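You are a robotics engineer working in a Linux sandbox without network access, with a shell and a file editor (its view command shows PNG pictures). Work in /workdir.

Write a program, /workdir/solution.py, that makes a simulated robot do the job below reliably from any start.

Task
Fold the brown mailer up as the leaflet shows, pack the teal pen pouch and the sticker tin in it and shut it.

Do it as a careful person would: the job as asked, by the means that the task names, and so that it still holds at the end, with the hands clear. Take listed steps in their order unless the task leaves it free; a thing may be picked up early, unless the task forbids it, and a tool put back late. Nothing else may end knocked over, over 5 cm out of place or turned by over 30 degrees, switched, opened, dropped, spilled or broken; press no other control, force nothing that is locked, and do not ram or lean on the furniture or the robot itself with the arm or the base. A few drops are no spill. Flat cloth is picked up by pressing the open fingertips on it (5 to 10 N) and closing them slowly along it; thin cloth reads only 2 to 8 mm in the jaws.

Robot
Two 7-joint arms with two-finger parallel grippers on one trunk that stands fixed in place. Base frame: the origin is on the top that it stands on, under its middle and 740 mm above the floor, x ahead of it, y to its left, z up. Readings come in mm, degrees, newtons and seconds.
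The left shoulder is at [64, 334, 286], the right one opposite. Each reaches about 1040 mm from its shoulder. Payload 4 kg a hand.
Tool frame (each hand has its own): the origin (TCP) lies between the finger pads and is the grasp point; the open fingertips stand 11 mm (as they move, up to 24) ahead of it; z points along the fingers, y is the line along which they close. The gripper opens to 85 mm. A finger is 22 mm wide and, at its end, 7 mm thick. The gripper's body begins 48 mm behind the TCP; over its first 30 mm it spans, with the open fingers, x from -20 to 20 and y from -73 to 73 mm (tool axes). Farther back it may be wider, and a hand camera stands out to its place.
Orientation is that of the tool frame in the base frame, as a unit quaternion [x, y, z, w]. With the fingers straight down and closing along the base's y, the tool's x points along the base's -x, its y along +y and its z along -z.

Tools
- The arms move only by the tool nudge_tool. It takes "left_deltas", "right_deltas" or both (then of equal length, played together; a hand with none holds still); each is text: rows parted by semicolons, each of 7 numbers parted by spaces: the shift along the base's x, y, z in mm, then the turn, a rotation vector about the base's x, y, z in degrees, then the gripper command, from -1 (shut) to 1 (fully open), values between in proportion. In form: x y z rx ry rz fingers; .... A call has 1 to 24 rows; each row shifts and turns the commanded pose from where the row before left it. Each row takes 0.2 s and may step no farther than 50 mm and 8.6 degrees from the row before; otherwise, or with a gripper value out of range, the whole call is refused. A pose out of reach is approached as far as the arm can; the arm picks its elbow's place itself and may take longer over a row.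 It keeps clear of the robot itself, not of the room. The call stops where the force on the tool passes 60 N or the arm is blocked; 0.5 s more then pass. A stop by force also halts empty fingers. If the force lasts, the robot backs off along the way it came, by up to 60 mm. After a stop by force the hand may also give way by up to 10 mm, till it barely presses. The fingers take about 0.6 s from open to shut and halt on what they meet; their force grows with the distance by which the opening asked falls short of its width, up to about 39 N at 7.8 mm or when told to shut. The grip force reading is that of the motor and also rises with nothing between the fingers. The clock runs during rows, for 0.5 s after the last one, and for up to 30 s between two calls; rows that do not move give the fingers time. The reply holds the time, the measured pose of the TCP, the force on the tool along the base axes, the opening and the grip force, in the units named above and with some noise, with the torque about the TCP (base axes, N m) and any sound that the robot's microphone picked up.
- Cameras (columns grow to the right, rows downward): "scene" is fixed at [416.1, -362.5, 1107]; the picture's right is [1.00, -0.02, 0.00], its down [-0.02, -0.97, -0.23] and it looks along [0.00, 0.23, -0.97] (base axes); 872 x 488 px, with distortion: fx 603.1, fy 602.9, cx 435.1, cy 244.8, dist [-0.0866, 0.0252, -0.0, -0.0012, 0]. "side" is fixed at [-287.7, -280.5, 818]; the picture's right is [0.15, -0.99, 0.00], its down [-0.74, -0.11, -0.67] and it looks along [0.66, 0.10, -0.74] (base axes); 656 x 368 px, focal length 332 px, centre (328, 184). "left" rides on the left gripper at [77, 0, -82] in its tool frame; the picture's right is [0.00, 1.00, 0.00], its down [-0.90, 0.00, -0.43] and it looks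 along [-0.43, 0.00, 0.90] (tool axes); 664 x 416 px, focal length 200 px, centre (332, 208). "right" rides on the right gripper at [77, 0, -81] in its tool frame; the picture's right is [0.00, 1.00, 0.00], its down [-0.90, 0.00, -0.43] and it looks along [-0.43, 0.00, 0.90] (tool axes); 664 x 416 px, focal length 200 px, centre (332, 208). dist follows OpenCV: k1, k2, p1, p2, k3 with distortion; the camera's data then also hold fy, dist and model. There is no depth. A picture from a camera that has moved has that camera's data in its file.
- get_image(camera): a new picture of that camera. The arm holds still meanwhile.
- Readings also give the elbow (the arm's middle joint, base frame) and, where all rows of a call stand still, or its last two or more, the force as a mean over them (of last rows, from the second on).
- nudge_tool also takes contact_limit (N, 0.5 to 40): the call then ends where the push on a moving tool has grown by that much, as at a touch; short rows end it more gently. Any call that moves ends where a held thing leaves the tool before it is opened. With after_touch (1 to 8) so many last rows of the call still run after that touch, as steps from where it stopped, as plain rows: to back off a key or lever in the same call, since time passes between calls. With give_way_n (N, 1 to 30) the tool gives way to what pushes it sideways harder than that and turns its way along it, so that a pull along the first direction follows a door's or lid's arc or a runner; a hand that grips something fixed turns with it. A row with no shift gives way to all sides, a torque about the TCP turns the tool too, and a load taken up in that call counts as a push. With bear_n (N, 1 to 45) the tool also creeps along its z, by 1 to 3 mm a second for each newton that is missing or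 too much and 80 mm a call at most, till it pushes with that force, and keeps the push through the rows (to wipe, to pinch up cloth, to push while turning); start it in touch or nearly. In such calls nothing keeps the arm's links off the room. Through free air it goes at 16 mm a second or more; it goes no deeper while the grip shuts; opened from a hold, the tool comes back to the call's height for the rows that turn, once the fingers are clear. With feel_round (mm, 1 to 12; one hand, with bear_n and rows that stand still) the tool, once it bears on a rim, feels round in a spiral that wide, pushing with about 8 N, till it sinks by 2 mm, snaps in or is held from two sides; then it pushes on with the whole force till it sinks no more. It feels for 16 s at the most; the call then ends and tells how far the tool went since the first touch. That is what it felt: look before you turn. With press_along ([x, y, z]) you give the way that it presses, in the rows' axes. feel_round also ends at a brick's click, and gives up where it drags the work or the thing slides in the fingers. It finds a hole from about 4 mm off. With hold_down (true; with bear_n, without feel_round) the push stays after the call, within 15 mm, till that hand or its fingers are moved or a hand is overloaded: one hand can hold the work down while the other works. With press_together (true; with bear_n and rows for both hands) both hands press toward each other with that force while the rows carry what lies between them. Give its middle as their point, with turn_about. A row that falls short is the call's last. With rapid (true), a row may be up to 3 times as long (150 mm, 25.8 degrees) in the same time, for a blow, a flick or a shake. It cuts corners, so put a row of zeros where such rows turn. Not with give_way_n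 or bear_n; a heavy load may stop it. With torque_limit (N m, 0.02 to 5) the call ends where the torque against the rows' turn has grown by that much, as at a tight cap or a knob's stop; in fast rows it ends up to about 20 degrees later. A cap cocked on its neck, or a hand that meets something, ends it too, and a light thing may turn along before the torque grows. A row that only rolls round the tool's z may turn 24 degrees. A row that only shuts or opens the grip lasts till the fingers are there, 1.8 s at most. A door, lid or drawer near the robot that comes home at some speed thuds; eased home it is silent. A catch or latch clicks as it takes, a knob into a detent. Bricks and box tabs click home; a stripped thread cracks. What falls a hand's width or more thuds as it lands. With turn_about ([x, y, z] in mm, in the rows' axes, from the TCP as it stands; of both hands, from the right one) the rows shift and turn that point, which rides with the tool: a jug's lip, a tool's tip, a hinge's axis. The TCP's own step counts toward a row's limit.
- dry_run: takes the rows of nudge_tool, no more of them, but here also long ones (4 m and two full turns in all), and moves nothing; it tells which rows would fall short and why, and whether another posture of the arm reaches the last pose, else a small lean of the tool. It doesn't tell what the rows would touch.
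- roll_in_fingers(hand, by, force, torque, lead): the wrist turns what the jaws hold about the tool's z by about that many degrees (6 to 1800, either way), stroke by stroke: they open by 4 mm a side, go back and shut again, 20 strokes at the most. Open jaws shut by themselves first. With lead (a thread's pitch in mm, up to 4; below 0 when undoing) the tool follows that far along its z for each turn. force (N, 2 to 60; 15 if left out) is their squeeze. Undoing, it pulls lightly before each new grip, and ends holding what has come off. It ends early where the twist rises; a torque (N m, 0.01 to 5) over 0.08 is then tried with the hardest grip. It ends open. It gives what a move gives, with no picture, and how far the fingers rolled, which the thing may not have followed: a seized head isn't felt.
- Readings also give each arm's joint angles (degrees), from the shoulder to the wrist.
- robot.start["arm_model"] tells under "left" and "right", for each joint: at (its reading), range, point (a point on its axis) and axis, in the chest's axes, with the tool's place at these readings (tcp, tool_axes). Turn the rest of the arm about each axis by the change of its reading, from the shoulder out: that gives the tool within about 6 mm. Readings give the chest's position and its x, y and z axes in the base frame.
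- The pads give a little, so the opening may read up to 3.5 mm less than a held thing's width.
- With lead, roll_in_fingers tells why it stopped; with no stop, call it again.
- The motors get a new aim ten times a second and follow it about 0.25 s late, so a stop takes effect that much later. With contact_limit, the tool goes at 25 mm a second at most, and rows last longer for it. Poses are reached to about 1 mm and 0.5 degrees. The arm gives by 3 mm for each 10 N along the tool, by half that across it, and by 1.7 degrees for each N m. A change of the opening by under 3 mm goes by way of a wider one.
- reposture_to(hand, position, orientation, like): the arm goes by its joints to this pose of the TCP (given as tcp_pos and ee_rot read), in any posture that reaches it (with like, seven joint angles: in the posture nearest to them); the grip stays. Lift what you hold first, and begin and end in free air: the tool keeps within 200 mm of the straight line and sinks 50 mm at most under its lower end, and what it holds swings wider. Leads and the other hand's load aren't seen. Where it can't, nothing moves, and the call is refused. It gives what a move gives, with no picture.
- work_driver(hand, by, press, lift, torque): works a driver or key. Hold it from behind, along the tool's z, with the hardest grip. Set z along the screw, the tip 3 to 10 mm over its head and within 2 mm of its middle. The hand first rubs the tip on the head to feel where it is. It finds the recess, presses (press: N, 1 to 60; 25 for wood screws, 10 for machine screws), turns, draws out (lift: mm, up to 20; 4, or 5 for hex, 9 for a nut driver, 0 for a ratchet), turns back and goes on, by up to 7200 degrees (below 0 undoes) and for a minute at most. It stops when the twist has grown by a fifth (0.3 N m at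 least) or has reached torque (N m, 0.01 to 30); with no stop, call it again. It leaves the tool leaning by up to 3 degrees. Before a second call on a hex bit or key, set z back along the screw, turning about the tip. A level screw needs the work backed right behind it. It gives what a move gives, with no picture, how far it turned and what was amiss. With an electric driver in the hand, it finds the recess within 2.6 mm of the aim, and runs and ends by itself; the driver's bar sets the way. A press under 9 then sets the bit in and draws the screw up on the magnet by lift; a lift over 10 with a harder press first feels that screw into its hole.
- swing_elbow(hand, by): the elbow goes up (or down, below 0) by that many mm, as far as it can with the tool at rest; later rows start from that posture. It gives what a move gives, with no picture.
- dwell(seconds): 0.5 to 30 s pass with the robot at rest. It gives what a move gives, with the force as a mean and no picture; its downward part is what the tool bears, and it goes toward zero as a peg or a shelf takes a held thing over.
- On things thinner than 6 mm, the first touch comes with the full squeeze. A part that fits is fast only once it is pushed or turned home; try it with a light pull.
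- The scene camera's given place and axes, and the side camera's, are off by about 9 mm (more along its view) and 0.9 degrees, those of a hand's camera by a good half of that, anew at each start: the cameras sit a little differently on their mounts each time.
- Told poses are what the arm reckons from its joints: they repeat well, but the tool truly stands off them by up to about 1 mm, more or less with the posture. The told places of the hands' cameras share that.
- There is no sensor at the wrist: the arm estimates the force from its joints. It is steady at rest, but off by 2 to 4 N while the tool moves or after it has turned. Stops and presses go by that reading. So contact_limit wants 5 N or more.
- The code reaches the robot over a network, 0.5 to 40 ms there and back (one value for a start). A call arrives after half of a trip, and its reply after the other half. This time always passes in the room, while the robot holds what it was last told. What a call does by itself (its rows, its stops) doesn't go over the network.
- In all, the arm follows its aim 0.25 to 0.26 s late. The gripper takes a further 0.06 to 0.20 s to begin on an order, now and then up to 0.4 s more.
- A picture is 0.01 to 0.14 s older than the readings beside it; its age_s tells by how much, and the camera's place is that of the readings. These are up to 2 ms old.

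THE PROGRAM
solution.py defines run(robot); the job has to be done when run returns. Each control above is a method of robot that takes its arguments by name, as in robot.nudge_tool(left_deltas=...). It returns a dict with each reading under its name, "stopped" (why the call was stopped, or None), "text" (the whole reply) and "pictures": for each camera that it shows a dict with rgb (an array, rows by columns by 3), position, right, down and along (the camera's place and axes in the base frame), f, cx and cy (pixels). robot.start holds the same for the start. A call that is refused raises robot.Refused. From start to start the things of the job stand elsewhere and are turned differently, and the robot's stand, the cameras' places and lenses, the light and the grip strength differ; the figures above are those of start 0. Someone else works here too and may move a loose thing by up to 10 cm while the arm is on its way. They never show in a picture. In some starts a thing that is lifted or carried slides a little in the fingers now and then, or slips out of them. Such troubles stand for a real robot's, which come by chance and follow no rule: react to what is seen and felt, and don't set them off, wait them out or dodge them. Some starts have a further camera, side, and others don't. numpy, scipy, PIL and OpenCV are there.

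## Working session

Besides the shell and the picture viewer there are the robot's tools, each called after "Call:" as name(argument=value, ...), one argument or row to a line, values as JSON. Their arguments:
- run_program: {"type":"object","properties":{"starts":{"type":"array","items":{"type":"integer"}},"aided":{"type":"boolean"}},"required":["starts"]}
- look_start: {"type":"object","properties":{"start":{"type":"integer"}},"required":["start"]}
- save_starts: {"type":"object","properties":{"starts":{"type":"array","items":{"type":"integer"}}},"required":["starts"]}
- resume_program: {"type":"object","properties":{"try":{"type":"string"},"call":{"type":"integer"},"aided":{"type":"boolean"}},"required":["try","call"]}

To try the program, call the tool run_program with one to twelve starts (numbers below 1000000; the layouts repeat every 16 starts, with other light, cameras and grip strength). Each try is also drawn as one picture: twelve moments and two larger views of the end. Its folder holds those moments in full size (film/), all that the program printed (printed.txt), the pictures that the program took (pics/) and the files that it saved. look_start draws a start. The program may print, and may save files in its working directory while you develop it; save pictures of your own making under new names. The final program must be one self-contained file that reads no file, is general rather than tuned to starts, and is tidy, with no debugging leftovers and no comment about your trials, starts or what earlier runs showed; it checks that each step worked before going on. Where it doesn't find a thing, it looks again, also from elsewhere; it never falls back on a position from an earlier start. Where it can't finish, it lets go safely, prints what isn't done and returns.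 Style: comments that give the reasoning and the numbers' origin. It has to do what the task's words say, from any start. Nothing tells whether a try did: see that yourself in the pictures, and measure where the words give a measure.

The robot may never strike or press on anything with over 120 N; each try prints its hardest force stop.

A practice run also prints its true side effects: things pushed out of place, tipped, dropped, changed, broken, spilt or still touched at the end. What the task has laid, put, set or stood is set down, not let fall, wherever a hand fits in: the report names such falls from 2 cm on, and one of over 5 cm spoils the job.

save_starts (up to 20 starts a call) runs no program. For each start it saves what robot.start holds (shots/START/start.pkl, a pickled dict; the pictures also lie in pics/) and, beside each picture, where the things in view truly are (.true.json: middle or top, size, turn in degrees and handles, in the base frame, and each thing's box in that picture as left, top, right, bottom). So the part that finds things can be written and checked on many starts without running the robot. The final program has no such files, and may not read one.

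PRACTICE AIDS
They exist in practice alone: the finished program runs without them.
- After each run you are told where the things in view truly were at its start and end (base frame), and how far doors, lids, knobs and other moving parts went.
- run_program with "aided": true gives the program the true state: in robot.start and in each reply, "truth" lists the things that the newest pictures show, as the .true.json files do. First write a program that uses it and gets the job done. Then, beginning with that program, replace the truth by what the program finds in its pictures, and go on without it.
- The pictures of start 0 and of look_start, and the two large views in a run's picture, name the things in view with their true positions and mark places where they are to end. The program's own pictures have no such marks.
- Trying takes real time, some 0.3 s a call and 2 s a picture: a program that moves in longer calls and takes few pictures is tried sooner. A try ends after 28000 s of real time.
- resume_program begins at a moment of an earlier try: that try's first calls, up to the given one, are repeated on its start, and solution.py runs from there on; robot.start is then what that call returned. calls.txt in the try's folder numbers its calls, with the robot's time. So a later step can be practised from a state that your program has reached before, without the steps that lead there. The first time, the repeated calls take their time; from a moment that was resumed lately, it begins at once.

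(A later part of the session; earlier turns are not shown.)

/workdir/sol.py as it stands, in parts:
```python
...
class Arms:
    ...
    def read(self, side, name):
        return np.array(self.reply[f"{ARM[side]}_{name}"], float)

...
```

Call:
run_program(
  starts=[510,505,507,509,497,496,498,503],
)

```text
start 510: the program ran to its end; ended at 873 s after 578 calls; force stops 0; side effects: none; picture: runs/061_start510/film.png
truly, at the start (base frame, mm): brown mailer middle [138.0, 160.0, 2.0], turned 129.0 degrees; teal pen pouch middle [72.0, 545.0, 11.0], turned 164.0 degrees; brown mailer inside top [135.0, 157.0, 3.0], turned 129.0 degrees; sticker tin middle [37.0, -133.0, 9.0], turned -142.0 degrees; mailer leaflet middle [454.0, 195.0, 133.0], turned -73.0 degrees; brown mailer left inner wall middle [264.0, 6.0, 2.0], turned to 0.0 degrees (shut 90.0, open 0.0); brown mailer left wall top middle [242.0, 32.0, 2.0], turned to 0.0 degrees (shut 90.0, open 0.0); brown mailer left front ear middle [281.0, 122.0, 2.0], turned to -0.0 degrees (shut 90.0, open 0.0); brown mailer left outer wall middle [220.0, 59.0, 2.0], turned to -0.0 degrees (shut 90.0, open 0.0); brown mailer left back ear middle [147.0, 12.0, 2.0], turned to 0.0 degrees (shut 90.0, open 0.0); brown mailer front wall middle [206.0, 215.0, 2.0], turned to 0.0 degrees (shut 90.0, open 0.0); brown mailer left lid wing middle [72.0, -36.0, 2.0], turned to 0.0 degrees (shut 90.0, open 0.0); brown mailer back wall middle [70.0, 104.0, 2.0], turned to -0.0 degrees (shut 90.0, open 0.0)
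truly, at the end (base frame, mm): brown mailer middle [308.0, -173.0, 2.0], turned 93.0 degrees; teal pen pouch middle [316.0, -172.0, 14.0], turned 4.0 degrees; brown mailer inside top [304.0, -173.0, 3.0], turned 93.0 degrees; sticker tin middle [314.0, -173.0, 34.0], turned 119.0 degrees; brown mailer right wall top middle [302.0, -78.0, 64.0], turned to 92.6 degrees (shut 90.0, open 0.0); brown mailer left wall top middle [314.0, -268.0, 64.0], turned to 91.7 degrees (shut 90.0, open 0.0); brown mailer right lid wing middle [301.0, -86.0, 41.0], turned to 89.0 degrees (shut 90.0, open 0.0); brown mailer left lid wing middle [311.0, -260.0, 41.0], turned to 89.0 degrees (shut 90.0, open 0.0); brown mailer right outer wall middle [302.0, -75.0, 33.0], turned to 89.6 degrees (shut 90.0, open 0.0); brown mailer left outer wall middle [314.0, -271.0, 33.0], turned to 89.6 degrees (shut 90.0, open 0.0); brown mailer right inner wall middle [303.0, -82.0, 33.0], turned to 86.7 degrees (shut 90.0, open 0.0); brown mailer left inner wall middle [313.0, -264.0, 33.0], turned to 87.6 degrees (shut 90.0, open 0.0); brown mailer right front ear middle [335.0, -76.0, 32.0], turned to 89.5 degrees (shut 90.0, open 0.0); brown mailer right back ear middle [271.0, -80.0, 32.0], turned to 89.5 degrees (shut 90.0, open 0.0); brown mailer left back ear middle [282.0, -270.0, 32.0], turned to 89.5 degrees (shut 90.0, open 0.0); brown mailer left front ear middle [346.0, -266.0, 32.0], turned to 89.5 degrees (shut 90.0, open 0.0)
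truly, parts that move: brown mailer left inner wall turns from 90 (shut) to 0 (open) degrees: 0 at the start, -0.1 to 109.9 on the way, 87.6 at the end; brown mailer left wall top turns from 90 (shut) to 0 (open) degrees: 0 at the start, -0.2 to 99.3 on the way, 91.7 at the end; brown mailer left front ear turns from 90 (shut) to 0 (open) degrees: -0 at the start, -47.6 to 149.7 on the way, 89.5 at the end; brown mailer left outer wall turns from 90 (shut) to 0 (open) degrees: -0 at the start, -0 to 90.4 on the way, 89.6 at the end; brown mailer left back ear turns from 90 (shut) to 0 (open) degrees: 0 at the start, 0 to 170.2 on the way, 89.5 at the end; brown mailer front wall turns from 90 (shut) to 0 (open) degrees: 0 at the start, 0 to 151.7 on the way, 88.4 at the end; brown mailer left lid wing turns from 90 (shut) to 0 (open) degrees: 0 at the start, 0 to 91.9 on the way, 89 at the end; brown mailer back wall turns from 90 (shut) to 0 (open) degrees: -0 at the start, -0 to 89.4 on the way, 89 at the end
pen pouch: a finger came down on it

start 505: the program ran to its end; ended at 679 s after 424 calls; force stops 0; side effects: none; picture: runs/061_start505/film.png
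truly, at the start (base frame, mm): brown mailer middle [217.0, -244.0, 2.0], turned 80.0 degrees; teal pen pouch middle [206.0, -594.0, 11.0], turned -146.0 degrees; brown mailer inside top [213.0, -244.0, 3.0], turned 80.0 degrees; sticker tin middle [109.0, 46.0, 9.0], turned -131.0 degrees; brown mailer right inner wall middle [252.0, -48.0, 2.0], turned to 0.0 degrees (shut 90.0, open 0.0); brown mailer right front ear middle [323.0, -141.0, 2.0], turned to -0.0 degrees (shut 90.0, open 0.0); brown mailer right wall top middle [246.0, -82.0, 2.0], turned to 0.0 degrees (shut 90.0, open 0.0); brown mailer right outer wall middle [239.0, -116.0, 2.0], turned to -0.0 degrees (shut 90.0, open 0.0); brown mailer right back ear middle [152.0, -111.0, 2.0], turned to 0.0 degrees (shut 90.0, open 0.0); brown mailer front wall middle [303.0, -260.0, 2.0], turned to 0.0 degrees (shut 90.0, open 0.0); brown mailer back wall middle [130.0, -229.0, 2.0], turned to -0.0 degrees (shut 90.0, open 0.0); brown mailer right lid wing middle [64.0, -105.0, 2.0], turned to 0.0 degrees (shut 90.0, open 0.0); brown mailer left front ear middle [281.0, -378.0, 2.0], turned to -0.0 degrees (shut 90.0, open 0.0); brown mailer left inner wall middle [182.0, -440.0, 2.0], turned to 0.0 degrees (shut 90.0, open 0.0); brown mailer left wall top middle [188.0, -407.0, 2.0], turned to 0.0 degrees (shut 90.0, open 0.0)
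truly, at the end (base frame, mm): brown mailer middle [311.0, -144.0, 2.0], turned 101.0 degrees; teal pen pouch middle [316.0, -141.0, 14.0], turned 11.0 degrees; brown mailer inside top [307.0, -145.0, 3.0], turned 101.0 degrees; sticker tin middle [315.0, -142.0, 34.0], turned -63.0 degrees; brown mailer left wall top middle [329.0, -237.0, 64.0], turned to 91.5 degrees (shut 90.0, open 0.0); brown mailer right wall top middle [292.0, -50.0, 65.0], turned to 90.3 degrees (shut 90.0, open 0.0); brown mailer left lid wing middle [325.0, -230.0, 41.0], turned to 89.0 degrees (shut 90.0, open 0.0); brown mailer right lid wing middle [292.0, -59.0, 41.0], turned to 89.0 degrees (shut 90.0, open 0.0); brown mailer left outer wall middle [329.0, -241.0, 33.0], turned to 89.6 degrees (shut 90.0, open 0.0); brown mailer right outer wall middle [292.0, -47.0, 33.0], turned to 89.6 degrees (shut 90.0, open 0.0); brown mailer left inner wall middle [328.0, -234.0, 33.0], turned to 87.8 degrees (shut 90.0, open 0.0); brown mailer left front ear middle [360.0, -231.0, 32.0], turned to 89.5 degrees (shut 90.0, open 0.0); brown mailer right inner wall middle [293.0, -54.0, 34.0], turned to 89.1 degrees (shut 90.0, open 0.0); brown mailer right front ear middle [323.0, -44.0, 32.0], turned to 89.5 degrees (shut 90.0, open 0.0); brown mailer left back ear middle [297.0, -243.0, 32.0], turned to 89.5 degrees (shut 90.0, open 0.0); brown mailer right back ear middle [261.0, -57.0, 32.0], turned to 89.5 degrees (shut 90.0, open 0.0)
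truly, parts that move: brown mailer right inner wall turns from 90 (shut) to 0 (open) degrees: 0 at the start, 0 to 109.7 on the way, 89.1 at the end; brown mailer right front ear turns from 90 (shut) to 0 (open) degrees: -0 at the start, -27.9 to 149.7 on the way, 89.5 at the end; brown mailer right wall top turns from 90 (shut) to 0 (open) degrees: 0 at the start, 0 to 99.3 on the way, 90.3 at the end; brown mailer right outer wall turns from 90 (shut) to 0 (open) degrees: -0 at the start, -0 to 90.4 on the way, 89.6 at the end; brown mailer right back ear turns from 90 (shut) to 0 (open) degrees: 0 at the start, 0 to 169.6 on the way, 89.5 at the end; brown mailer front wall turns from 90 (shut) to 0 (open) degrees: 0 at the start, -0.1 to 147 on the way, 89.6 at the end; brown mailer back wall turns from 90 (shut) to 0 (open) degrees: -0 at the start, -0 to 88.9 on the way, 88.8 at the end; brown mailer right lid wing turns from 90 (shut) to 0 (open) degrees: 0 at the start, 0 to 96.2 on the way, 89 at the end

start 507: the program ran to its end; ended at 1096 s after 1129 calls; force stops 0; side effects: none; picture: runs/061_start507/film.png
truly, at the start (base frame, mm): brown mailer middle [254.0, -154.0, 2.0], turned 115.0 degrees; teal pen pouch middle [228.0, -517.0, 11.0], turned -48.0 degrees; brown mailer inside top [250.0, -155.0, 3.0], turned 115.0 degrees; sticker tin middle [145.0, 171.0, 9.0], turned 133.0 degrees; brown mailer front wall middle [333.0, -117.0, 2.0], turned to 0.0 degrees (shut 90.0, open 0.0); brown mailer right front ear middle [282.0, -8.0, 2.0], turned to -0.0 degrees (shut 90.0, open 0.0); brown mailer left inner wall middle [337.0, -334.0, 2.0], turned to 0.0 degrees (shut 90.0, open 0.0); brown mailer right outer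 wall middle [199.0, -36.0, 2.0], turned to -0.0 degrees (shut 90.0, open 0.0); brown mailer left front ear middle [382.0, -226.0, 2.0], turned to -0.0 degrees (shut 90.0, open 0.0); brown mailer left wall top middle [323.0, -303.0, 2.0], turned to 0.0 degrees (shut 90.0, open 0.0); brown mailer right wall top middle [184.0, -4.0, 2.0], turned to 0.0 degrees (shut 90.0, open 0.0); brown mailer right inner wall middle [170.0, 27.0, 2.0], turned to 0.0 degrees (shut 90.0, open 0.0); brown mailer left outer wall middle [308.0, -272.0, 2.0], turned to -0.0 degrees (shut 90.0, open 0.0); brown mailer back wall middle [173.0, -191.0, 2.0], turned to -0.0 degrees (shut 90.0, open 0.0); brown mailer right back ear middle [125.0, -81.0, 2.0], turned to 0.0 degrees (shut 90.0, open 0.0); brown mailer left back ear middle [225.0, -299.0, 2.0], turned to 0.0 degrees (shut 90.0, open 0.0)
truly, at the end (base frame, mm): brown mailer middle [312.0, -141.0, 2.0], turned 100.0 degrees; teal pen pouch middle [198.0, -541.0, 26.0], turned 130.0 degrees; brown mailer inside top [308.0, -142.0, 3.0], turned 100.0 degrees; sticker tin middle [145.0, 171.0, 9.0], turned 133.0 degrees; brown mailer left lid wing middle [265.0, -262.0, 119.0], turned to 0.4 degrees (shut 90.0, open 0.0); brown mailer right lid wing middle [226.0, -45.0, 119.0], turned to 0.2 degrees (shut 90.0, open 0.0); brown mailer right wall top middle [295.0, -48.0, 64.0], turned to 92.1 degrees (shut 90.0, open 0.0); brown mailer tuck flap middle [237.0, -155.0, 201.0], turned to -0.0 degrees (shut 90.0, open 0.0); brown mailer right front ear middle [326.0, -42.0, 32.0], turned to 89.5 degrees (shut 90.0, open 0.0); brown mailer right outer wall middle [295.0, -44.0, 33.0], turned to 89.5 degrees (shut 90.0, open 0.0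); brown mailer right inner wall middle [296.0, -51.0, 33.0], turned to 87.3 degrees (shut 90.0, open 0.0); brown mailer left back ear middle [295.0, -241.0, 34.0], turned to 89.5 degrees (shut 90.0, open 0.0); brown mailer right back ear middle [262.0, -54.0, 34.0], turned to 89.5 degrees (shut 90.0, open 0.0); brown mailer left wall top middle [329.0, -235.0, 64.0], turned to 92.0 degrees (shut 90.0, open 0.0); brown mailer lid middle [245.0, -153.0, 119.0], turned to -0.5 degrees (shut 90.0, open 0.0); brown mailer left outer wall middle [329.0, -238.0, 33.0], turned to 89.5 degrees (shut 90.0, open 0.0)
truly, parts that move: brown mailer front wall turns from 90 (shut) to 0 (open) degrees: 0 at the start, -0.1 to 147.1 on the way, 90 at the end; brown mailer right front ear turns from 90 (shut) to 0 (open) degrees: -0 at the start, -27.9 to 149.6 on the way, 89.5 at the end; brown mailer left inner wall turns from 90 (shut) to 0 (open) degrees: 0 at the start, -0.3 to 109.8 on the way, 87.3 at the end; brown mailer right outer wall turns from 90 (shut) to 0 (open) degrees: -0 at the start, -0.1 to 90.4 on the way, 89.5 at the end; brown mailer left front ear turns from 90 (shut) to 0 (open) degrees: -0 at the start, -27.9 to 150.7 on the way, 89.5 at the end; brown mailer left wall top turns from 90 (shut) to 0 (open) degrees: 0 at the start, 0 to 93.9 on the way, 92 at the end; brown mailer right wall top turns from 90 (shut) to 0 (open) degrees: 0 at the start, 0 to 99.4 on the way, 92.1 at the end; brown mailer right inner wall turns from 90 (shut) to 0 (open) degrees: 0 at the start, 0 to 109.8 on the way, 87.3 at the end
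pen pouch: it does not sit well in the fingers
pen pouch: it is not where it was
pen pouch: it is not where it was
pen pouch: it is not where it was
pen pouch: it is not where it was
pen pouch: it is not where it was
pen pouch: it is not where it was
pen pouch: it is not where it was
pen pouch: it is not where it was
pen pouch: it is not where it was
pen pouch: it is not where it was
pen pouch: it is not where it was
pen pouch: it is not where it was
pen pouch: it is not where it was
pen pouch: it is not where it was
pen pouch: it is not where it was
pen pouch: it is not where it was
pen pouch: it is not where it was
pen pouch: it is not where it was
pen pouch: it is not where it was
pen pouch: it is not where it was
pen pouch: it is not where it was
pen pouch: it is not where it was
pen pouch: it is not where it was
pen pouch: it is not where it was
pen pouch: it is not where it was
pen pouch: it is not where it was
pen pouch: it is not where it was
pen pouch: it is not where it was
pen pouch: it is not where it was
pen pouch: it is not where it was
pen pouch: it is not where it was
pen pouch: it is not where it was
pen pouch: it is not where it was
pen pouch: it is not where it was
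pen pouch: it is not where it was
pen pouch: it is not where it was
pen pouch: it is not where it was
pen pouch: it is not where it was
pen pouch: it is not where it was
pen pouch: it is not where it was
pen pouch: it is not where it was
pen pouch: it is not where it was
pen pouch: it is not where it was
pen pouch: it is not where it was
pen pouch: it is not where it was
pen pouch: it is not where it was
pen pouch: it is not where it was
pen pouch: it is not where it was
pen pouch: it is not where it was
Stopped: could not pack the pen pouch. Not done: pack the pen pouch, pack the sticker tin, crease the tuck flap, fold the wings in, shut the lid.

start 509: the program ran to its end; ended at 660 s after 412 calls; force stops 0; side effects: none; picture: runs/061_start509/film.png
truly, at the start (base frame, mm): brown mailer middle [232.0, -146.0, 2.0], turned 102.0 degrees; teal pen pouch middle [177.0, -606.0, 11.0], turned -32.0 degrees; brown mailer inside top [228.0, -147.0, 3.0], turned 102.0 degrees; sticker tin middle [120.0, 110.0, 9.0], turned 75.0 degrees; brown mailer front wall middle [318.0, -128.0, 2.0], turned to 0.0 degrees (shut 90.0, open 0.0); brown mailer left front ear middle [342.0, -246.0, 2.0], turned to -0.0 degrees (shut 90.0, open 0.0); brown mailer right front ear middle [292.0, -11.0, 2.0], turned to -0.0 degrees (shut 90.0, open 0.0); brown mailer left outer wall middle [259.0, -273.0, 2.0], turned to -0.0 degrees (shut 90.0, open 0.0); brown mailer right outer wall middle [205.0, -19.0, 2.0], turned to -0.0 degrees (shut 90.0, open 0.0); brown mailer left wall top middle [266.0, -308.0, 2.0], turned to 0.0 degrees (shut 90.0, open 0.0); brown mailer right wall top middle [198.0, 15.0, 2.0], turned to 0.0 degrees (shut 90.0, open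 0.0); brown mailer left inner wall middle [273.0, -341.0, 2.0], turned to 0.0 degrees (shut 90.0, open 0.0); brown mailer right inner wall middle [190.0, 48.0, 2.0], turned to 0.0 degrees (shut 90.0, open 0.0)
truly, at the end (base frame, mm): brown mailer middle [325.0, -142.0, 2.0], turned 102.0 degrees; teal pen pouch middle [332.0, -144.0, 14.0], turned 13.0 degrees; brown mailer inside top [321.0, -142.0, 3.0], turned 102.0 degrees; sticker tin middle [332.0, -140.0, 34.0], turned 157.0 degrees; brown mailer right wall top middle [305.0, -48.0, 65.0], turned to 89.2 degrees (shut 90.0, open 0.0); brown mailer left wall top middle [345.0, -235.0, 65.0], turned to 90.2 degrees (shut 90.0, open 0.0); brown mailer right lid wing middle [300.0, -58.0, 41.0], turned to 89.0 degrees (shut 90.0, open 0.0); brown mailer left lid wing middle [336.0, -229.0, 41.0], turned to 89.0 degrees (shut 90.0, open 0.0); brown mailer right outer wall middle [305.0, -45.0, 33.0], turned to 89.5 degrees (shut 90.0, open 0.0); brown mailer left outer wall middle [345.0, -238.0, 33.0], turned to 89.5 degrees (shut 90.0, open 0.0); brown mailer right inner wall middle [306.0, -52.0, 34.0], turned to 90.1 degrees (shut 90.0, open 0.0); brown mailer left inner wall middle [344.0, -231.0, 34.0], turned to 89.2 degrees (shut 90.0, open 0.0); brown mailer right front ear middle [339.0, -41.0, 34.0], turned to 89.4 degrees (shut 90.0, open 0.0); brown mailer left front ear middle [379.0, -228.0, 34.0], turned to 89.4 degrees (shut 90.0, open 0.0); brown mailer right back ear middle [272.0, -56.0, 34.0], turned to 89.4 degrees (shut 90.0, open 0.0); brown mailer left back ear middle [311.0, -242.0, 34.0], turned to 89.4 degrees (shut 90.0, open 0.0)
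truly, parts that move: brown mailer front wall turns from 90 (shut) to 0 (open) degrees: 0 at the start, 0 to 148.5 on the way, 84.1 at the end; brown mailer left front ear turns from 90 (shut) to 0 (open) degrees: -0 at the start, -34.6 to 151 on the way, 89.4 at the end; brown mailer right front ear turns from 90 (shut) to 0 (open) degrees: -0 at the start, -34.6 to 148.4 on the way, 89.4 at the end; brown mailer left outer wall turns from 90 (shut) to 0 (open) degrees: -0 at the start, -0 to 90.1 on the way, 89.5 at the end; brown mailer right outer wall turns from 90 (shut) to 0 (open) degrees: -0 at the start, -0 to 90.4 on the way, 89.5 at the end; brown mailer left wall top turns from 90 (shut) to 0 (open) degrees: 0 at the start, 0 to 93.6 on the way, 90.2 at the end; brown mailer right wall top turns from 90 (shut) to 0 (open) degrees: 0 at the start, 0 to 99.5 on the way, 89.2 at the end; brown mailer left inner wall turns from 90 (shut) to 0 (open) degrees: 0 at the start, 0 to 109.8 on the way, 89.2 at the end

start 497: the program ran to its end; ended at 720 s after 447 calls; force stops 0; side effects: none; picture: runs/061_start497/film.png
truly, at the start (base frame, mm): brown mailer middle [252.0, -183.0, 2.0], turned 125.0 degrees; teal pen pouch middle [182.0, -568.0, 11.0], turned -44.0 degrees; brown mailer inside top [249.0, -186.0, 3.0], turned 125.0 degrees; sticker tin middle [260.0, 86.0, 9.0], turned 59.0 degrees; brown mailer front wall middle [324.0, -133.0, 2.0], turned to 0.0 degrees (shut 90.0, open 0.0); brown mailer right front ear middle [255.0, -35.0, 2.0], turned to -0.0 degrees (shut 90.0, open 0.0); brown mailer left front ear middle [392.0, -233.0, 2.0], turned to -0.0 degrees (shut 90.0, open 0.0); brown mailer right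 outer wall middle [178.0, -77.0, 2.0], turned to -0.0 degrees (shut 90.0, open 0.0); brown mailer right wall top middle [158.0, -48.0, 2.0], turned to 0.0 degrees (shut 90.0, open 0.0); brown mailer left outer wall middle [326.0, -290.0, 2.0], turned to -0.0 degrees (shut 90.0, open 0.0); brown mailer right inner wall middle [139.0, -20.0, 2.0], turned to 0.0 degrees (shut 90.0, open 0.0); brown mailer left wall top middle [346.0, -319.0, 2.0], turned to -0.0 degrees (shut 90.0, open 0.0); brown mailer back wall middle [180.0, -234.0, 2.0], turned to -0.0 degrees (shut 90.0, open 0.0); brown mailer right back ear middle [113.0, -134.0, 2.0], turned to 0.0 degrees (shut 90.0, open 0.0); brown mailer left inner wall middle [366.0, -347.0, 2.0], turned to -0.0 degrees (shut 90.0, open 0.0); brown mailer left lid wing middle [172.0, -374.0, 2.0], turned to 0.0 degrees (shut 90.0, open 0.0)
truly, at the end (base frame, mm): brown mailer middle [324.0, -143.0, 2.0], turned 102.0 degrees; teal pen pouch middle [329.0, -143.0, 14.0], turned -168.0 degrees; brown mailer inside top [320.0, -144.0, 3.0], turned 102.0 degrees; sticker tin middle [328.0, -142.0, 34.0], turned -87.0 degrees; brown mailer left wall top middle [343.0, -237.0, 64.0], turned to 92.1 degrees (shut 90.0, open 0.0); brown mailer right wall top middle [304.0, -50.0, 65.0], turned to 90.7 degrees (shut 90.0, open 0.0); brown mailer left lid wing middle [335.0, -230.0, 42.0], turned to 88.9 degrees (shut 90.0, open 0.0); brown mailer right lid wing middle [300.0, -59.0, 42.0], turned to 88.9 degrees (shut 90.0, open 0.0); brown mailer right outer wall middle [304.0, -47.0, 33.0], turned to 89.5 degrees (shut 90.0, open 0.0); brown mailer left outer wall middle [344.0, -240.0, 33.0], turned to 89.5 degrees (shut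 90.0, open 0.0); brown mailer right inner wall middle [305.0, -54.0, 33.0], turned to 88.6 degrees (shut 90.0, open 0.0); brown mailer left inner wall middle [343.0, -233.0, 33.0], turned to 87.2 degrees (shut 90.0, open 0.0); brown mailer right front ear middle [338.0, -43.0, 34.0], turned to 89.4 degrees (shut 90.0, open 0.0); brown mailer left front ear middle [377.0, -229.0, 34.0], turned to 89.4 degrees (shut 90.0, open 0.0); brown mailer left back ear middle [310.0, -244.0, 34.0], turned to 89.4 degrees (shut 90.0, open 0.0); brown mailer right back ear middle [271.0, -57.0, 34.0], turned to 89.4 degrees (shut 90.0, open 0.0)
truly, parts that move: brown mailer front wall turns from 90 (shut) to 0 (open) degrees: 0 at the start, -0.1 to 147 on the way, 84.6 at the end; brown mailer right front ear turns from 90 (shut) to 0 (open) degrees: -0 at the start, -27.9 to 149.1 on the way, 89.4 at the end; brown mailer left front ear turns from 90 (shut) to 0 (open) degrees: -0 at the start, -27.9 to 150.1 on the way, 89.4 at the end; brown mailer right outer wall turns from 90 (shut) to 0 (open) degrees: -0 at the start, -0.2 to 90.4 on the way, 89.5 at the end; brown mailer right wall top turns from 90 (shut) to 0 (open) degrees: 0 at the start, 0 to 99.3 on the way, 90.7 at the end; brown mailer left outer wall turns from 90 (shut) to 0 (open) degrees: -0 at the start, -0 to 90.4 on the way, 89.5 at the end; brown mailer right inner wall turns from 90 (shut) to 0 (open) degrees: 0 at the start, 0 to 109.3 on the way, 88.6 at the end; brown mailer left wall top turns from 90 (shut) to 0 (open) degrees: -0 at the start, -0 to 93.8 on the way, 92.1 at the end

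start 496: the program ran to its end; ended at 691 s after 421 calls; force stops 0; side effects: none; picture: runs/061_start496/film.png
truly, at the start (base frame, mm): brown mailer middle [431.0, -230.0, 2.0], turned -29.0 degrees; teal pen pouch middle [18.0, -120.0, 11.0], turned 90.0 degrees; brown mailer inside top [433.0, -227.0, 3.0], turned -29.0 degrees; sticker tin middle [822.0, -46.0, 9.0], turned 119.0 degrees; brown mailer left lid wing middle [420.0, -24.0, 2.0], turned to 0.0 degrees (shut 90.0, open 0.0); brown mailer left back ear middle [369.0, -96.0, 2.0], turned to 0.0 degrees (shut 90.0, open 0.0); mailer leaflet middle [440.0, 177.0, 133.0], turned -12.0 degrees; brown mailer lid middle [516.0, -78.0, 2.0], turned to -0.0 degrees (shut 90.0, open 0.0); brown mailer left wall top middle [287.0, -150.0, 2.0], turned to 0.0 degrees (shut 90.0, open 0.0); brown mailer left outer wall middle [317.0, -167.0, 2.0], turned to -0.0 degrees (shut 90.0, open 0.0); brown mailer left inner wall middle [257.0, -133.0, 2.0], turned to 0.0 degrees (shut 90.0, open 0.0); brown mailer back wall middle [474.0, -154.0, 2.0], turned to -0.0 degrees (shut 90.0, open 0.0); brown mailer right front ear middle [493.0, -365.0, 2.0], turned to -0.0 degrees (shut 90.0, open 0.0); brown mailer tuck flap middle [557.0, -6.0, 2.0], turned to -0.0 degrees (shut 90.0, open 0.0); brown mailer front wall middle [388.0, -307.0, 2.0], turned to 0.0 degrees (shut 90.0, open 0.0); brown mailer right outer wall middle [544.0, -294.0, 2.0], turned to -0.0 degrees (shut 90.0, open 0.0)
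truly, at the end (base frame, mm): brown mailer middle [339.0, -159.0, 2.0], turned 102.0 degrees; teal pen pouch middle [341.0, -161.0, 14.0], turned -168.0 degrees; brown mailer inside top [336.0, -160.0, 3.0], turned 102.0 degrees; sticker tin middle [345.0, -157.0, 34.0], turned -49.0 degrees; brown mailer right wall top middle [320.0, -66.0, 65.0], turned to 90.9 degrees (shut 90.0, open 0.0); brown mailer left wall top middle [359.0, -252.0, 64.0], turned to 92.4 degrees (shut 90.0, open 0.0); brown mailer left lid wing middle [351.0, -246.0, 41.0], turned to 89.0 degrees (shut 90.0, open 0.0); brown mailer right lid wing middle [314.0, -75.0, 41.0], turned to 89.0 degrees (shut 90.0, open 0.0); brown mailer right outer wall middle [319.0, -63.0, 33.0], turned to 89.5 degrees (shut 90.0, open 0.0); brown mailer left outer wall middle [360.0, -256.0, 33.0], turned to 89.5 degrees (shut 90.0, open 0.0); brown mailer right inner wall middle [320.0, -70.0, 33.0], turned to 88.5 degrees (shut 90.0, open 0.0); brown mailer left inner wall middle [359.0, -249.0, 33.0], turned to 87.0 degrees (shut 90.0, open 0.0); brown mailer left back ear middle [326.0, -259.0, 34.0], turned to 89.4 degrees (shut 90.0, open 0.0); brown mailer right front ear middle [352.0, -59.0, 33.0], turned to 89.5 degrees (shut 90.0, open 0.0); brown mailer right back ear middle [286.0, -73.0, 34.0], turned to 89.4 degrees (shut 90.0, open 0.0); brown mailer left front ear middle [392.0, -245.0, 33.0], turned to 89.5 degrees (shut 90.0, open 0.0)
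truly, parts that move: brown mailer left lid wing turns from 90 (shut) to 0 (open) degrees: 0 at the start, 0 to 96.5 on the way, 89 at the end; brown mailer left back ear turns from 90 (shut) to 0 (open) degrees: 0 at the start, 0 to 170 on the way, 89.4 at the end; brown mailer lid turns from 90 (shut) to 0 (open) degrees: -0 at the start, -1.5 to 95.1 on the way, 95.1 at the end; brown mailer left wall top turns from 90 (shut) to 0 (open) degrees: 0 at the start, 0 to 99.4 on the way, 92.4 at the end; brown mailer left outer wall turns from 90 (shut) to 0 (open) degrees: -0 at the start, -0 to 90.4 on the way, 89.5 at the end; brown mailer left inner wall turns from 90 (shut) to 0 (open) degrees: 0 at the start, -0.2 to 110.3 on the way, 87 at the end; brown mailer back wall turns from 90 (shut) to 0 (open) degrees: -0 at the start, -0 to 87.3 on the way, 84.7 at the end; brown mailer right front ear turns from 90 (shut) to 0 (open) degrees: -0 at the start, -37.9 to 150.3 on the way, 89.5 at the end

start 498: the program ran to its end; ended at 774 s after 491 calls; force stops 0; side effects: none; picture: runs/061_start498/film.png
truly, at the start (base frame, mm): brown mailer middle [248.0, 216.0, 2.0], turned 168.0 degrees; teal pen pouch middle [652.0, 155.0, 11.0], turned -116.0 degrees; brown mailer inside top [247.0, 213.0, 3.0], turned 168.0 degrees; sticker tin middle [17.0, 133.0, 9.0], turned 137.0 degrees; brown mailer left inner wall middle [442.0, 174.0, 2.0], turned to 0.0 degrees (shut 90.0, open 0.0); brown mailer left wall top middle [409.0, 181.0, 2.0], turned to 0.0 degrees (shut 90.0, open 0.0); brown mailer left back ear middle [347.0, 106.0, 2.0], turned to 0.0 degrees (shut 90.0, open 0.0); brown mailer left outer wall middle [375.0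, 188.0, 2.0], turned to -0.0 degrees (shut 90.0, open 0.0); brown mailer left lid wing middle [318.0, 22.0, 2.0], turned to 0.0 degrees (shut 90.0, open 0.0); brown mailer left front ear middle [384.0, 275.0, 2.0], turned to -0.0 degrees (shut 90.0, open 0.0); brown mailer back wall middle [229.0, 130.0, 2.0], turned to -0.0 degrees (shut 90.0, open 0.0); mailer leaflet middle [304.0, -178.0, 133.0], turned -180.0 degrees; brown mailer lid middle [210.0, 46.0, 2.0], turned to -0.0 degrees (shut 90.0, open 0.0); brown mailer front wall middle [267.0, 302.0, 2.0], turned to 0.0 degrees (shut 90.0, open 0.0); brown mailer tuck flap middle [193.0, -35.0, 2.0], turned to -0.0 degrees (shut 90.0, open 0.0); brown mailer right back ear middle [112.0, 158.0, 2.0], turned to 0.0 degrees (shut 90.0, open 0.0)
truly, at the end (base frame, mm): brown mailer middle [336.0, 161.0, 2.0], turned 79.0 degrees; teal pen pouch middle [339.0, 160.0, 14.0], turned -11.0 degrees; brown mailer inside top [332.0, 162.0, 3.0], turned 79.0 degrees; sticker tin middle [473.0, 39.0, 9.0], turned -146.0 degrees; brown mailer left wall top middle [317.0, 68.0, 65.0], turned to 89.6 degrees (shut 90.0, open 0.0); brown mailer right wall top middle [355.0, 254.0, 64.0], turned to 91.1 degrees (shut 90.0, open 0.0); brown mailer left lid wing middle [311.0, 77.0, 41.0], turned to 89.0 degrees (shut 90.0, open 0.0); brown mailer right lid wing middle [346.0, 248.0, 41.0], turned to 88.9 degrees (shut 90.0, open 0.0); brown mailer left outer wall middle [316.0, 64.0, 33.0], turned to 89.5 degrees (shut 90.0, open 0.0); brown mailer right outer wall middle [355.0, 258.0, 33.0], turned to 89.5 degrees (shut 90.0, open 0.0); brown mailer left inner wall middle [317.0, 71.0, 34.0], turned to 89.7 degrees (shut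 90.0, open 0.0); brown mailer right inner wall middle [354.0, 251.0, 33.0], turned to 88.3 degrees (shut 90.0, open 0.0); brown mailer left front ear middle [351.0, 61.0, 34.0], turned to 89.4 degrees (shut 90.0, open 0.0); brown mailer right front ear middle [388.0, 247.0, 34.0], turned to 89.4 degrees (shut 90.0, open 0.0); brown mailer left back ear middle [283.0, 75.0, 34.0], turned to 89.4 degrees (shut 90.0, open 0.0); brown mailer right back ear middle [321.0, 261.0, 34.0], turned to 89.4 degrees (shut 90.0, open 0.0)
truly, parts that move: brown mailer left inner wall turns from 90 (shut) to 0 (open) degrees: 0 at the start, -0.6 to 110.1 on the way, 89.7 at the end; brown mailer left wall top turns from 90 (shut) to 0 (open) degrees: 0 at the start, -0.7 to 95.4 on the way, 89.6 at the end; brown mailer left back ear turns from 90 (shut) to 0 (open) degrees: 0 at the start, 0 to 170.9 on the way, 89.4 at the end; brown mailer left outer wall turns from 90 (shut) to 0 (open) degrees: -0 at the start, -0.2 to 90.4 on the way, 89.5 at the end; brown mailer left lid wing turns from 90 (shut) to 0 (open) degrees: 0 at the start, 0 to 95.6 on the way, 89 at the end; brown mailer left front ear turns from 90 (shut) to 0 (open) degrees: -0 at the start, -29.1 to 149.4 on the way, 89.4 at the end; brown mailer back wall turns from 90 (shut) to 0 (open) degrees: -0 at the start, -0 to 87.3 on the way, 84.4 at the end; brown mailer lid turns from 90 (shut) to 0 (open) degrees: -0 at the start, -1.6 to 95.2 on the way, 95.2 at the end
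sticker tin: it slipped out of the fingers
sticker tin: it slipped out of the fingers
sticker tin: it slipped out of the fingers
pack the sticker tin: the sticker tin is nowhere to be seen

start 503: the program ran to its end; ended at 776 s after 478 calls; force stops 0; side effects: none; picture: runs/061_start503/film.png
truly, at the start (base frame, mm): brown mailer middle [186.0, 14.0, 2.0], turned 86.0 degrees; teal pen pouch middle [8.0, -208.0, 11.0], turned 74.0 degrees; brown mailer inside top [182.0, 14.0, 3.0], turned 86.0 degrees; sticker tin middle [226.0, 371.0, 9.0], turned -145.0 degrees; brown mailer front wall middle [274.0, 8.0, 2.0], turned to 0.0 degrees (shut 90.0, open 0.0); brown mailer left front ear middle [264.0, -112.0, 2.0], turned to -0.0 degrees (shut 90.0, open 0.0); brown mailer right front ear middle [282.0, 127.0, 2.0], turned to -0.0 degrees (shut 90.0, open 0.0); brown mailer left outer wall middle [177.0, -116.0, 2.0], turned to -0.0 degrees (shut 90.0, open 0.0); brown mailer right inner wall middle [201.0, 213.0, 2.0], turned to 0.0 degrees (shut 90.0, open 0.0); brown mailer left wall top middle [174.0, -150.0, 2.0], turned to 0.0 degrees (shut 90.0, open 0.0); brown mailer right outer wall middle [196.0, 144.0, 2.0], turned to -0.0 degrees (shut 90.0, open 0.0); brown mailer right wall top middle [199.0, 179.0, 2.0], turned to 0.0 degrees (shut 90.0, open 0.0); brown mailer left inner wall middle [171.0, -184.0, 2.0], turned to 0.0 degrees (shut 90.0, open 0.0); brown mailer back wall middle [98.0, 21.0, 2.0], turned to -0.0 degrees (shut 90.0, open 0.0); brown mailer left back ear middle [91.0, -99.0, 2.0], turned to 0.0 degrees (shut 90.0, open 0.0); brown mailer right back ear middle [109.0, 140.0, 2.0], turned to 0.0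 degrees (shut 90.0, open 0.0)
truly, at the end (base frame, mm): brown mailer middle [308.0, -1.0, 2.0], turned 87.0 degrees; teal pen pouch middle [317.0, -5.0, 14.0], turned -3.0 degrees; brown mailer inside top [304.0, -1.0, 3.0], turned 87.0 degrees; sticker tin middle [317.0, -1.0, 34.0], turned -89.0 degrees; brown mailer right wall top middle [314.0, 94.0, 64.0], turned to 92.3 degrees (shut 90.0, open 0.0); brown mailer left wall top middle [303.0, -96.0, 65.0], turned to 90.7 degrees (shut 90.0, open 0.0); brown mailer right lid wing middle [309.0, 86.0, 41.0], turned to 89.0 degrees (shut 90.0, open 0.0); brown mailer left lid wing middle [299.0, -88.0, 41.0], turned to 89.0 degrees (shut 90.0, open 0.0); brown mailer right outer wall middle [314.0, 97.0, 33.0], turned to 89.5 degrees (shut 90.0, open 0.0); brown mailer left outer wall middle [302.0, -99.0, 33.0], turned to 89.5 degrees (shut 90.0, open 0.0); brown mailer right inner wall middle [313.0, 90.0, 33.0], turned to 87.0 degrees (shut 90.0, open 0.0); brown mailer left inner wall middle [303.0, -92.0, 33.0], turned to 88.6 degrees (shut 90.0, open 0.0); brown mailer right back ear middle [281.0, 96.0, 33.0], turned to 89.5 degrees (shut 90.0, open 0.0); brown mailer left back ear middle [270.0, -94.0, 33.0], turned to 89.5 degrees (shut 90.0, open 0.0); brown mailer right front ear middle [346.0, 92.0, 32.0], turned to 89.5 degrees (shut 90.0, open 0.0); brown mailer left front ear middle [335.0, -98.0, 32.0], turned to 89.5 degrees (shut 90.0, open 0.0)
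truly, parts that move: brown mailer front wall turns from 90 (shut) to 0 (open) degrees: 0 at the start, 0 to 149.9 on the way, 89 at the end; brown mailer left front ear turns from 90 (shut) to 0 (open) degrees: -0 at the start, -40.8 to 150 on the way, 89.5 at the end; brown mailer right front ear turns from 90 (shut) to 0 (open) degrees: -0 at the start, -40.8 to 149.7 on the way, 89.5 at the end; brown mailer left outer wall turns from 90 (shut) to 0 (open) degrees: -0 at the start, -0 to 90.4 on the way, 89.5 at the end; brown mailer right inner wall turns from 90 (shut) to 0 (open) degrees: 0 at the start, -0.3 to 109.1 on the way, 87 at the end; brown mailer left wall top turns from 90 (shut) to 0 (open) degrees: 0 at the start, 0 to 94.9 on the way, 90.7 at the end; brown mailer right outer wall turns from 90 (shut) to 0 (open) degrees: -0 at the start, -0 to 90.4 on the way, 89.5 at the end; brown mailer right wall top turns from 90 (shut) to 0 (open) degrees: 0 at the start, 0 to 99.3 on the way, 92.3 at the end
```

```bash
cd /workdir; ls runs/061_start507 runs/061_start507/pics | head -20; ls runs/061_start507/pics | wc -l; sed -n 262,290p runs/061_start507/calls.txt | cut -c1-200
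```

```text
runs/061_start507:
calls.txt
film
film.png
pics
printed.txt
solution.py

runs/061_start507/pics:
000_left.json
000_left.png
000_right.json
000_right.png
000_scene.json
000_scene.png
000_side.json
000_side.png
006_scene.json
006_scene.png
007_left.json
1256
262 429.8 s get_image
263 433.0 s nudge_tool
264 435.6 s nudge_tool
265 435.7 s get_image
266 435.7 s get_image
267 435.8 s get_image
268 439.4 s nudge_tool
269 443.0 s nudge_tool
270 443.1 s get_image
271 443.1 s get_image
272 443.2 s get_image
273 444.9 s nudge_tool
274 446.5 s nudge_tool
275 447.4 s nudge_tool
276 448.6 s nudge_tool
277 449.5 s nudge_tool
278 449.5 s get_image
279 449.5 s get_image
280 449.6 s get_image
281 452.7 s nudge_tool
282 456.5 s nudge_tool
283 456.6 s get_image
284 456.6 s get_image
285 456.7 s get_image
286 459.4 s nudge_tool
287 462.6 s nudge_tool
288 462.6 s get_image
289 462.7 s get_image
290 462.7 s get_image
```

```bash
cd /workdir && cat > pics.py <<'EOF'
"pics.py RUN_startS name... : montage of a run's own pictures"
import sys,cv2,numpy as np
d='runs/'+sys.argv[1]+'/pics/'; ims=[]
for n in sys.argv[2:]:
    n,*box=n.split(':'); im=cv2.imread(d+n+'.png')
    if box: x,y,w=map(int,box); im=im[y:y+w*5//8,x:x+w]
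    im=cv2.resize(im,(560,350),interpolation=cv2.INTER_AREA); cv2.putText(im,n,(5,20),0,.6,(0,0,255),2); ims.append(im)
while len(ims)%3 and len(ims)>3: ims.append(0*ims[0])
cv2.imwrite('v/a.png',np.vstack([np.hstack(ims[i:i+3]) for i in range(0,len(ims),3)]))
EOF
ls runs/061_start507/pics | grep png | sed -n 100,125p | tr '\n' ' '; cat runs/061_start507/pics/$(ls runs/061_start507/pics | grep json | sed -n 110p) | head -c 600
```

```text
1088_right.png 1091_scene.png 1092_left.png 1093_right.png 1094_scene.png 1095_left.png 1096_right.png 1098_scene.png 1099_left.png 109_scene.png 1100_right.png 1103_scene.png 1104_left.png 1105_right.png 1106_scene.png 1107_left.png 1108_right.png 110_left.png 1110_scene.png 1111_left.png 1112_right.png 1115_scene.png 1116_left.png 1117_right.png 1118_scene.png 1119_left.png {"position": [132.5, -616.7, 164.7], "right": [-0.6431, 0.7657, 0.0024], "down": [0.6072, 0.5079, 0.611], "along": [0.4666, 0.3945, -0.7916], "f": 200.3, "cx": 332.0, "cy": 208.0, "age_s": 0.075}
```

```bash
cd /workdir && python3 pics.py 061_start507 270_scene 272_right 280_right 278_scene 285_right 290_right
```

```text
[ WARN:0@0.009] global loadsave.cpp:275 findDecoder imread_('runs/061_start507/pics/270_scene.png'): can't open/read file: check file path/integrity
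Traceback (most recent call last):
  File "/workdir/pics.py", line 7, in <module>
    im=cv2.resize(im,(560,350),interpolation=cv2.INTER_AREA); cv2.putText(im,n,(5,20),0,.6,(0,0,255),2); ims.append(im)
cv2.error: OpenCV(4.12.0) /io/opencv/modules/imgproc/src/resize.cpp:4208: error: (-215:Assertion failed) !ssize.empty() in function 'resize'
```

View /workdir/v/a.png

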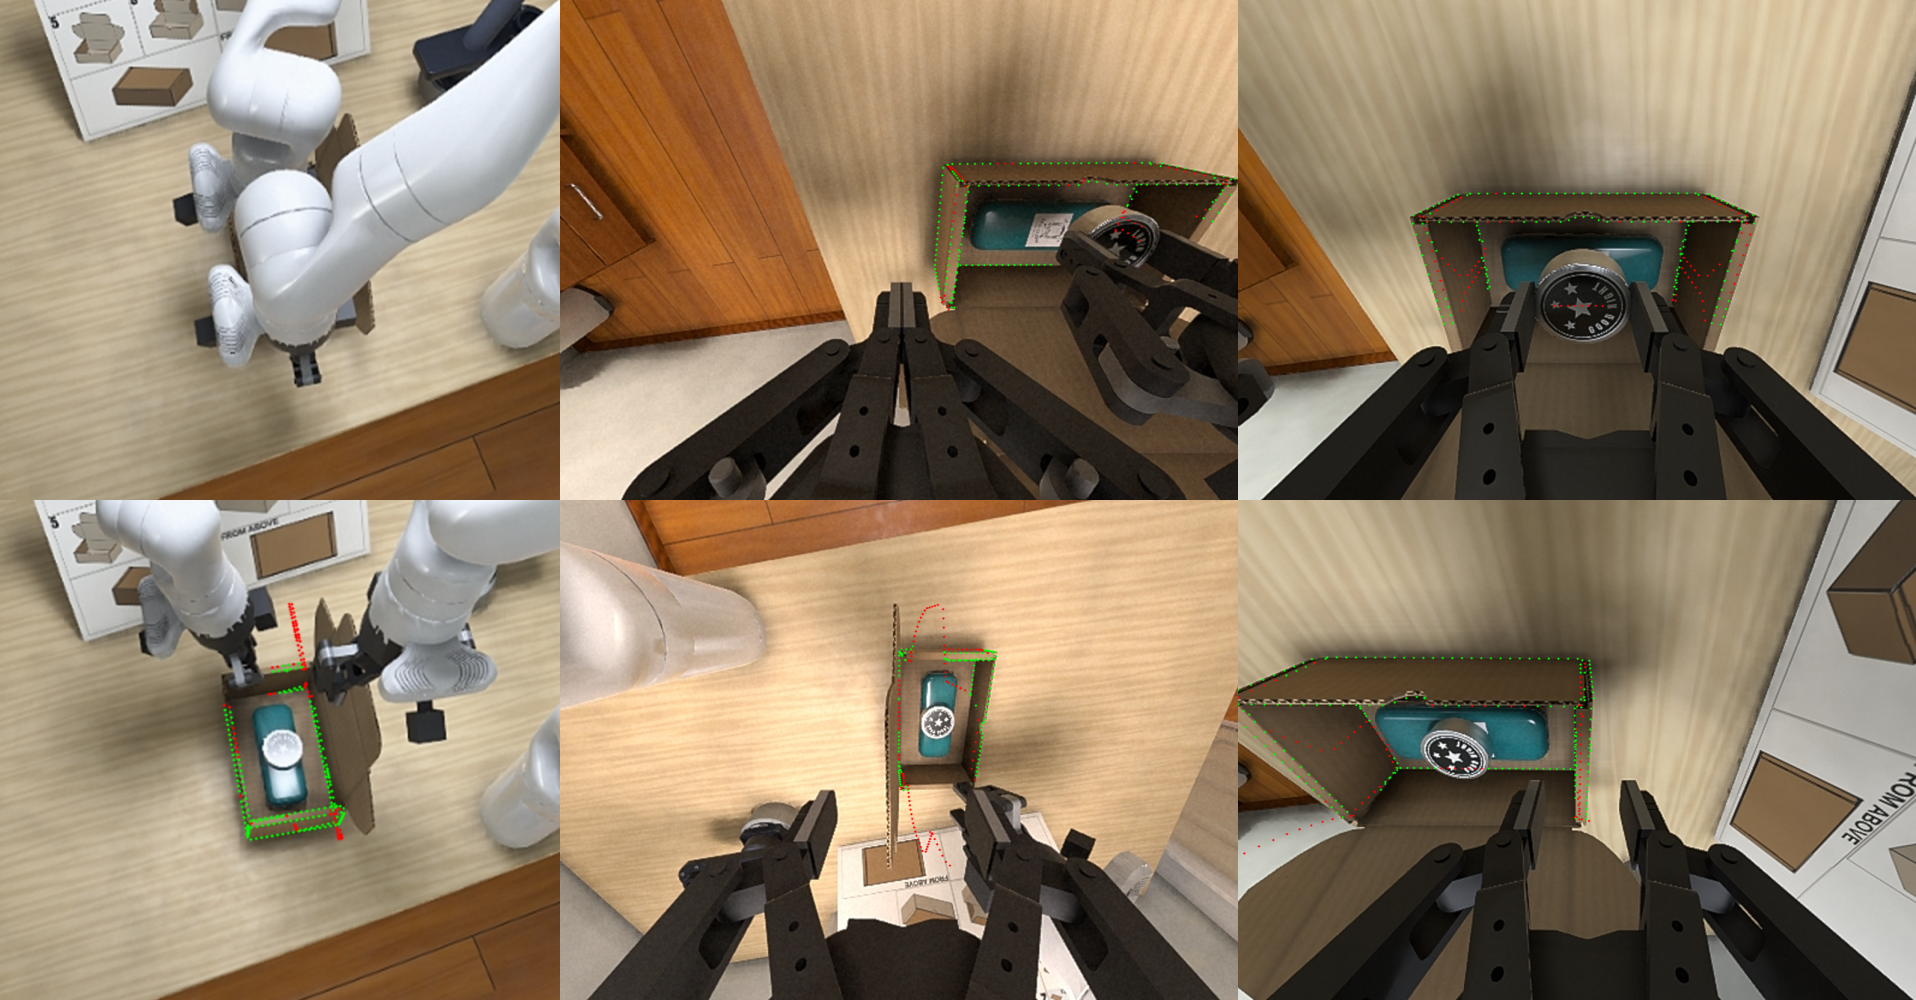

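```bash
cd /workdir && ls runs/061_start507/pics | grep "^2[789].*png" | tr '\n' ' '; rm v/a.png; python3 pics.py 061_start507 271_scene 273_right 281_right 279_scene 286_right 291_right 2>&1 | tail -1
```

```text
280_scene.png 281_left.png 282_right.png 285_scene.png 286_left.png 287_right.png 290_scene.png 291_left.png 292_right.png 298_scene.png 299_left.png 
```

```bash
cd /workdir && python3 - <<'EOF'
s=open('pics.py').read()
s=s.replace("n,*box=n.split(':'); im=cv2.imread(d+n+'.png')","n,*box=n.split(':'); im=cv2.imread(d+F[C.index(n)])").replace("ims=[]","ims=[]\nimport os; C=[l.split()[0] for l in open(d+'../calls.txt') if 'get_image' in l]; F=sorted((f for f in os.listdir(d) if f.endswith('png') and f[:3]!='000'),key=lambda f:int(f.split('_')[0]))")
open('pics.py','w').write(s)
EOF
python3 pics.py 061_start507 270 272 280 278 285 290
```

```text
(no output)
```

View /workdir/v/a.png

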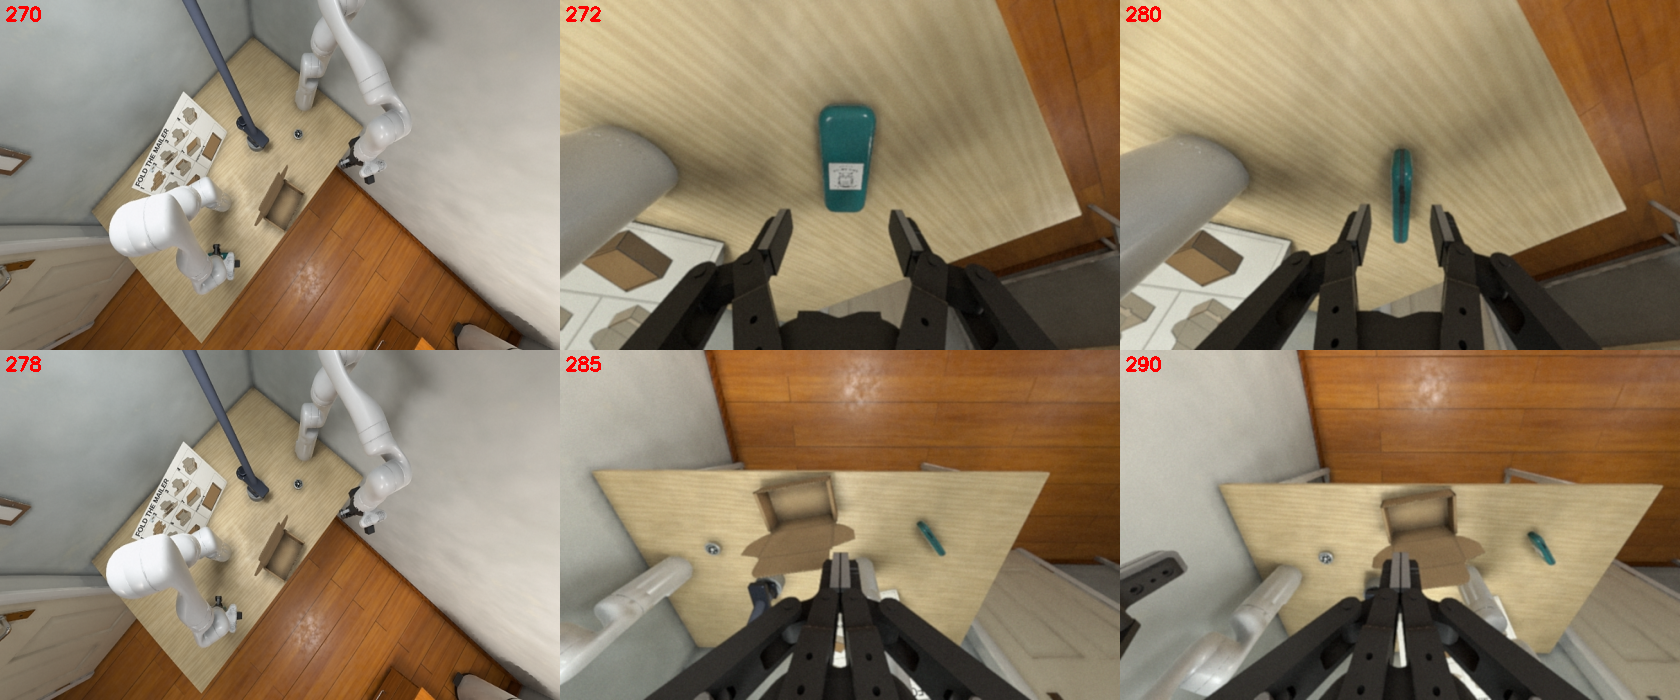

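```bash
cd /workdir && awk '$1>300 && $1<440 {printf "%s%s ", $1, substr($4,1,1)}' runs/061_start498/calls.txt; ls runs/061_start498/film
```

```text
301r 302r 303r 304n 305g 306g 307g 308n 309n 310n 311n 312n 313g 314g 315g 316n 317n 318g 319g 320g 321n 322n 323g 324g 325g 326n 327n 328n 329n 330g 331g 332g 333n 334n 335n 336g 337g 338g 339g 340g 341g 342g 343g 344g 345n 346n 347g 348g 349g 350n 351g 352g 353g 354n 355n 356n 357n 358n 359n 360n 361g 362g 363g 364n 365n 366g 367g 368g 369n 370n 371g 372g 373g 374g 375g 376g 377n 378n 379g 380g 381g 382n 383n 384n 385n 386n 387n 388n 389g 390g 391g 392n 393n 394g 395g 396g 397n 398n 399g 400g 401g 402n 403n 404n 405n 406g 407g 408g 409g 410g 411g 412n 413n 414g 415g 416g 417g 418g 419g 420n 421n 422g 423g 424g 425n 426n 427n 428n 429n 430n 431n 432n 433n 434n 435n 436g 437g 438g 439n 00_0s.png
01_89s.png
02_182s.png
03_337s.png
04_452s.png
05_523s.png
06_553s.png
07_599s.png
08_631s.png
09_665s.png
10_741s.png
11_774s.png
```

```bash
cd /workdir && python3 pics.py 061_start498 325 363 381 390 391 395 396 400 407
```

```text
(no output)
```

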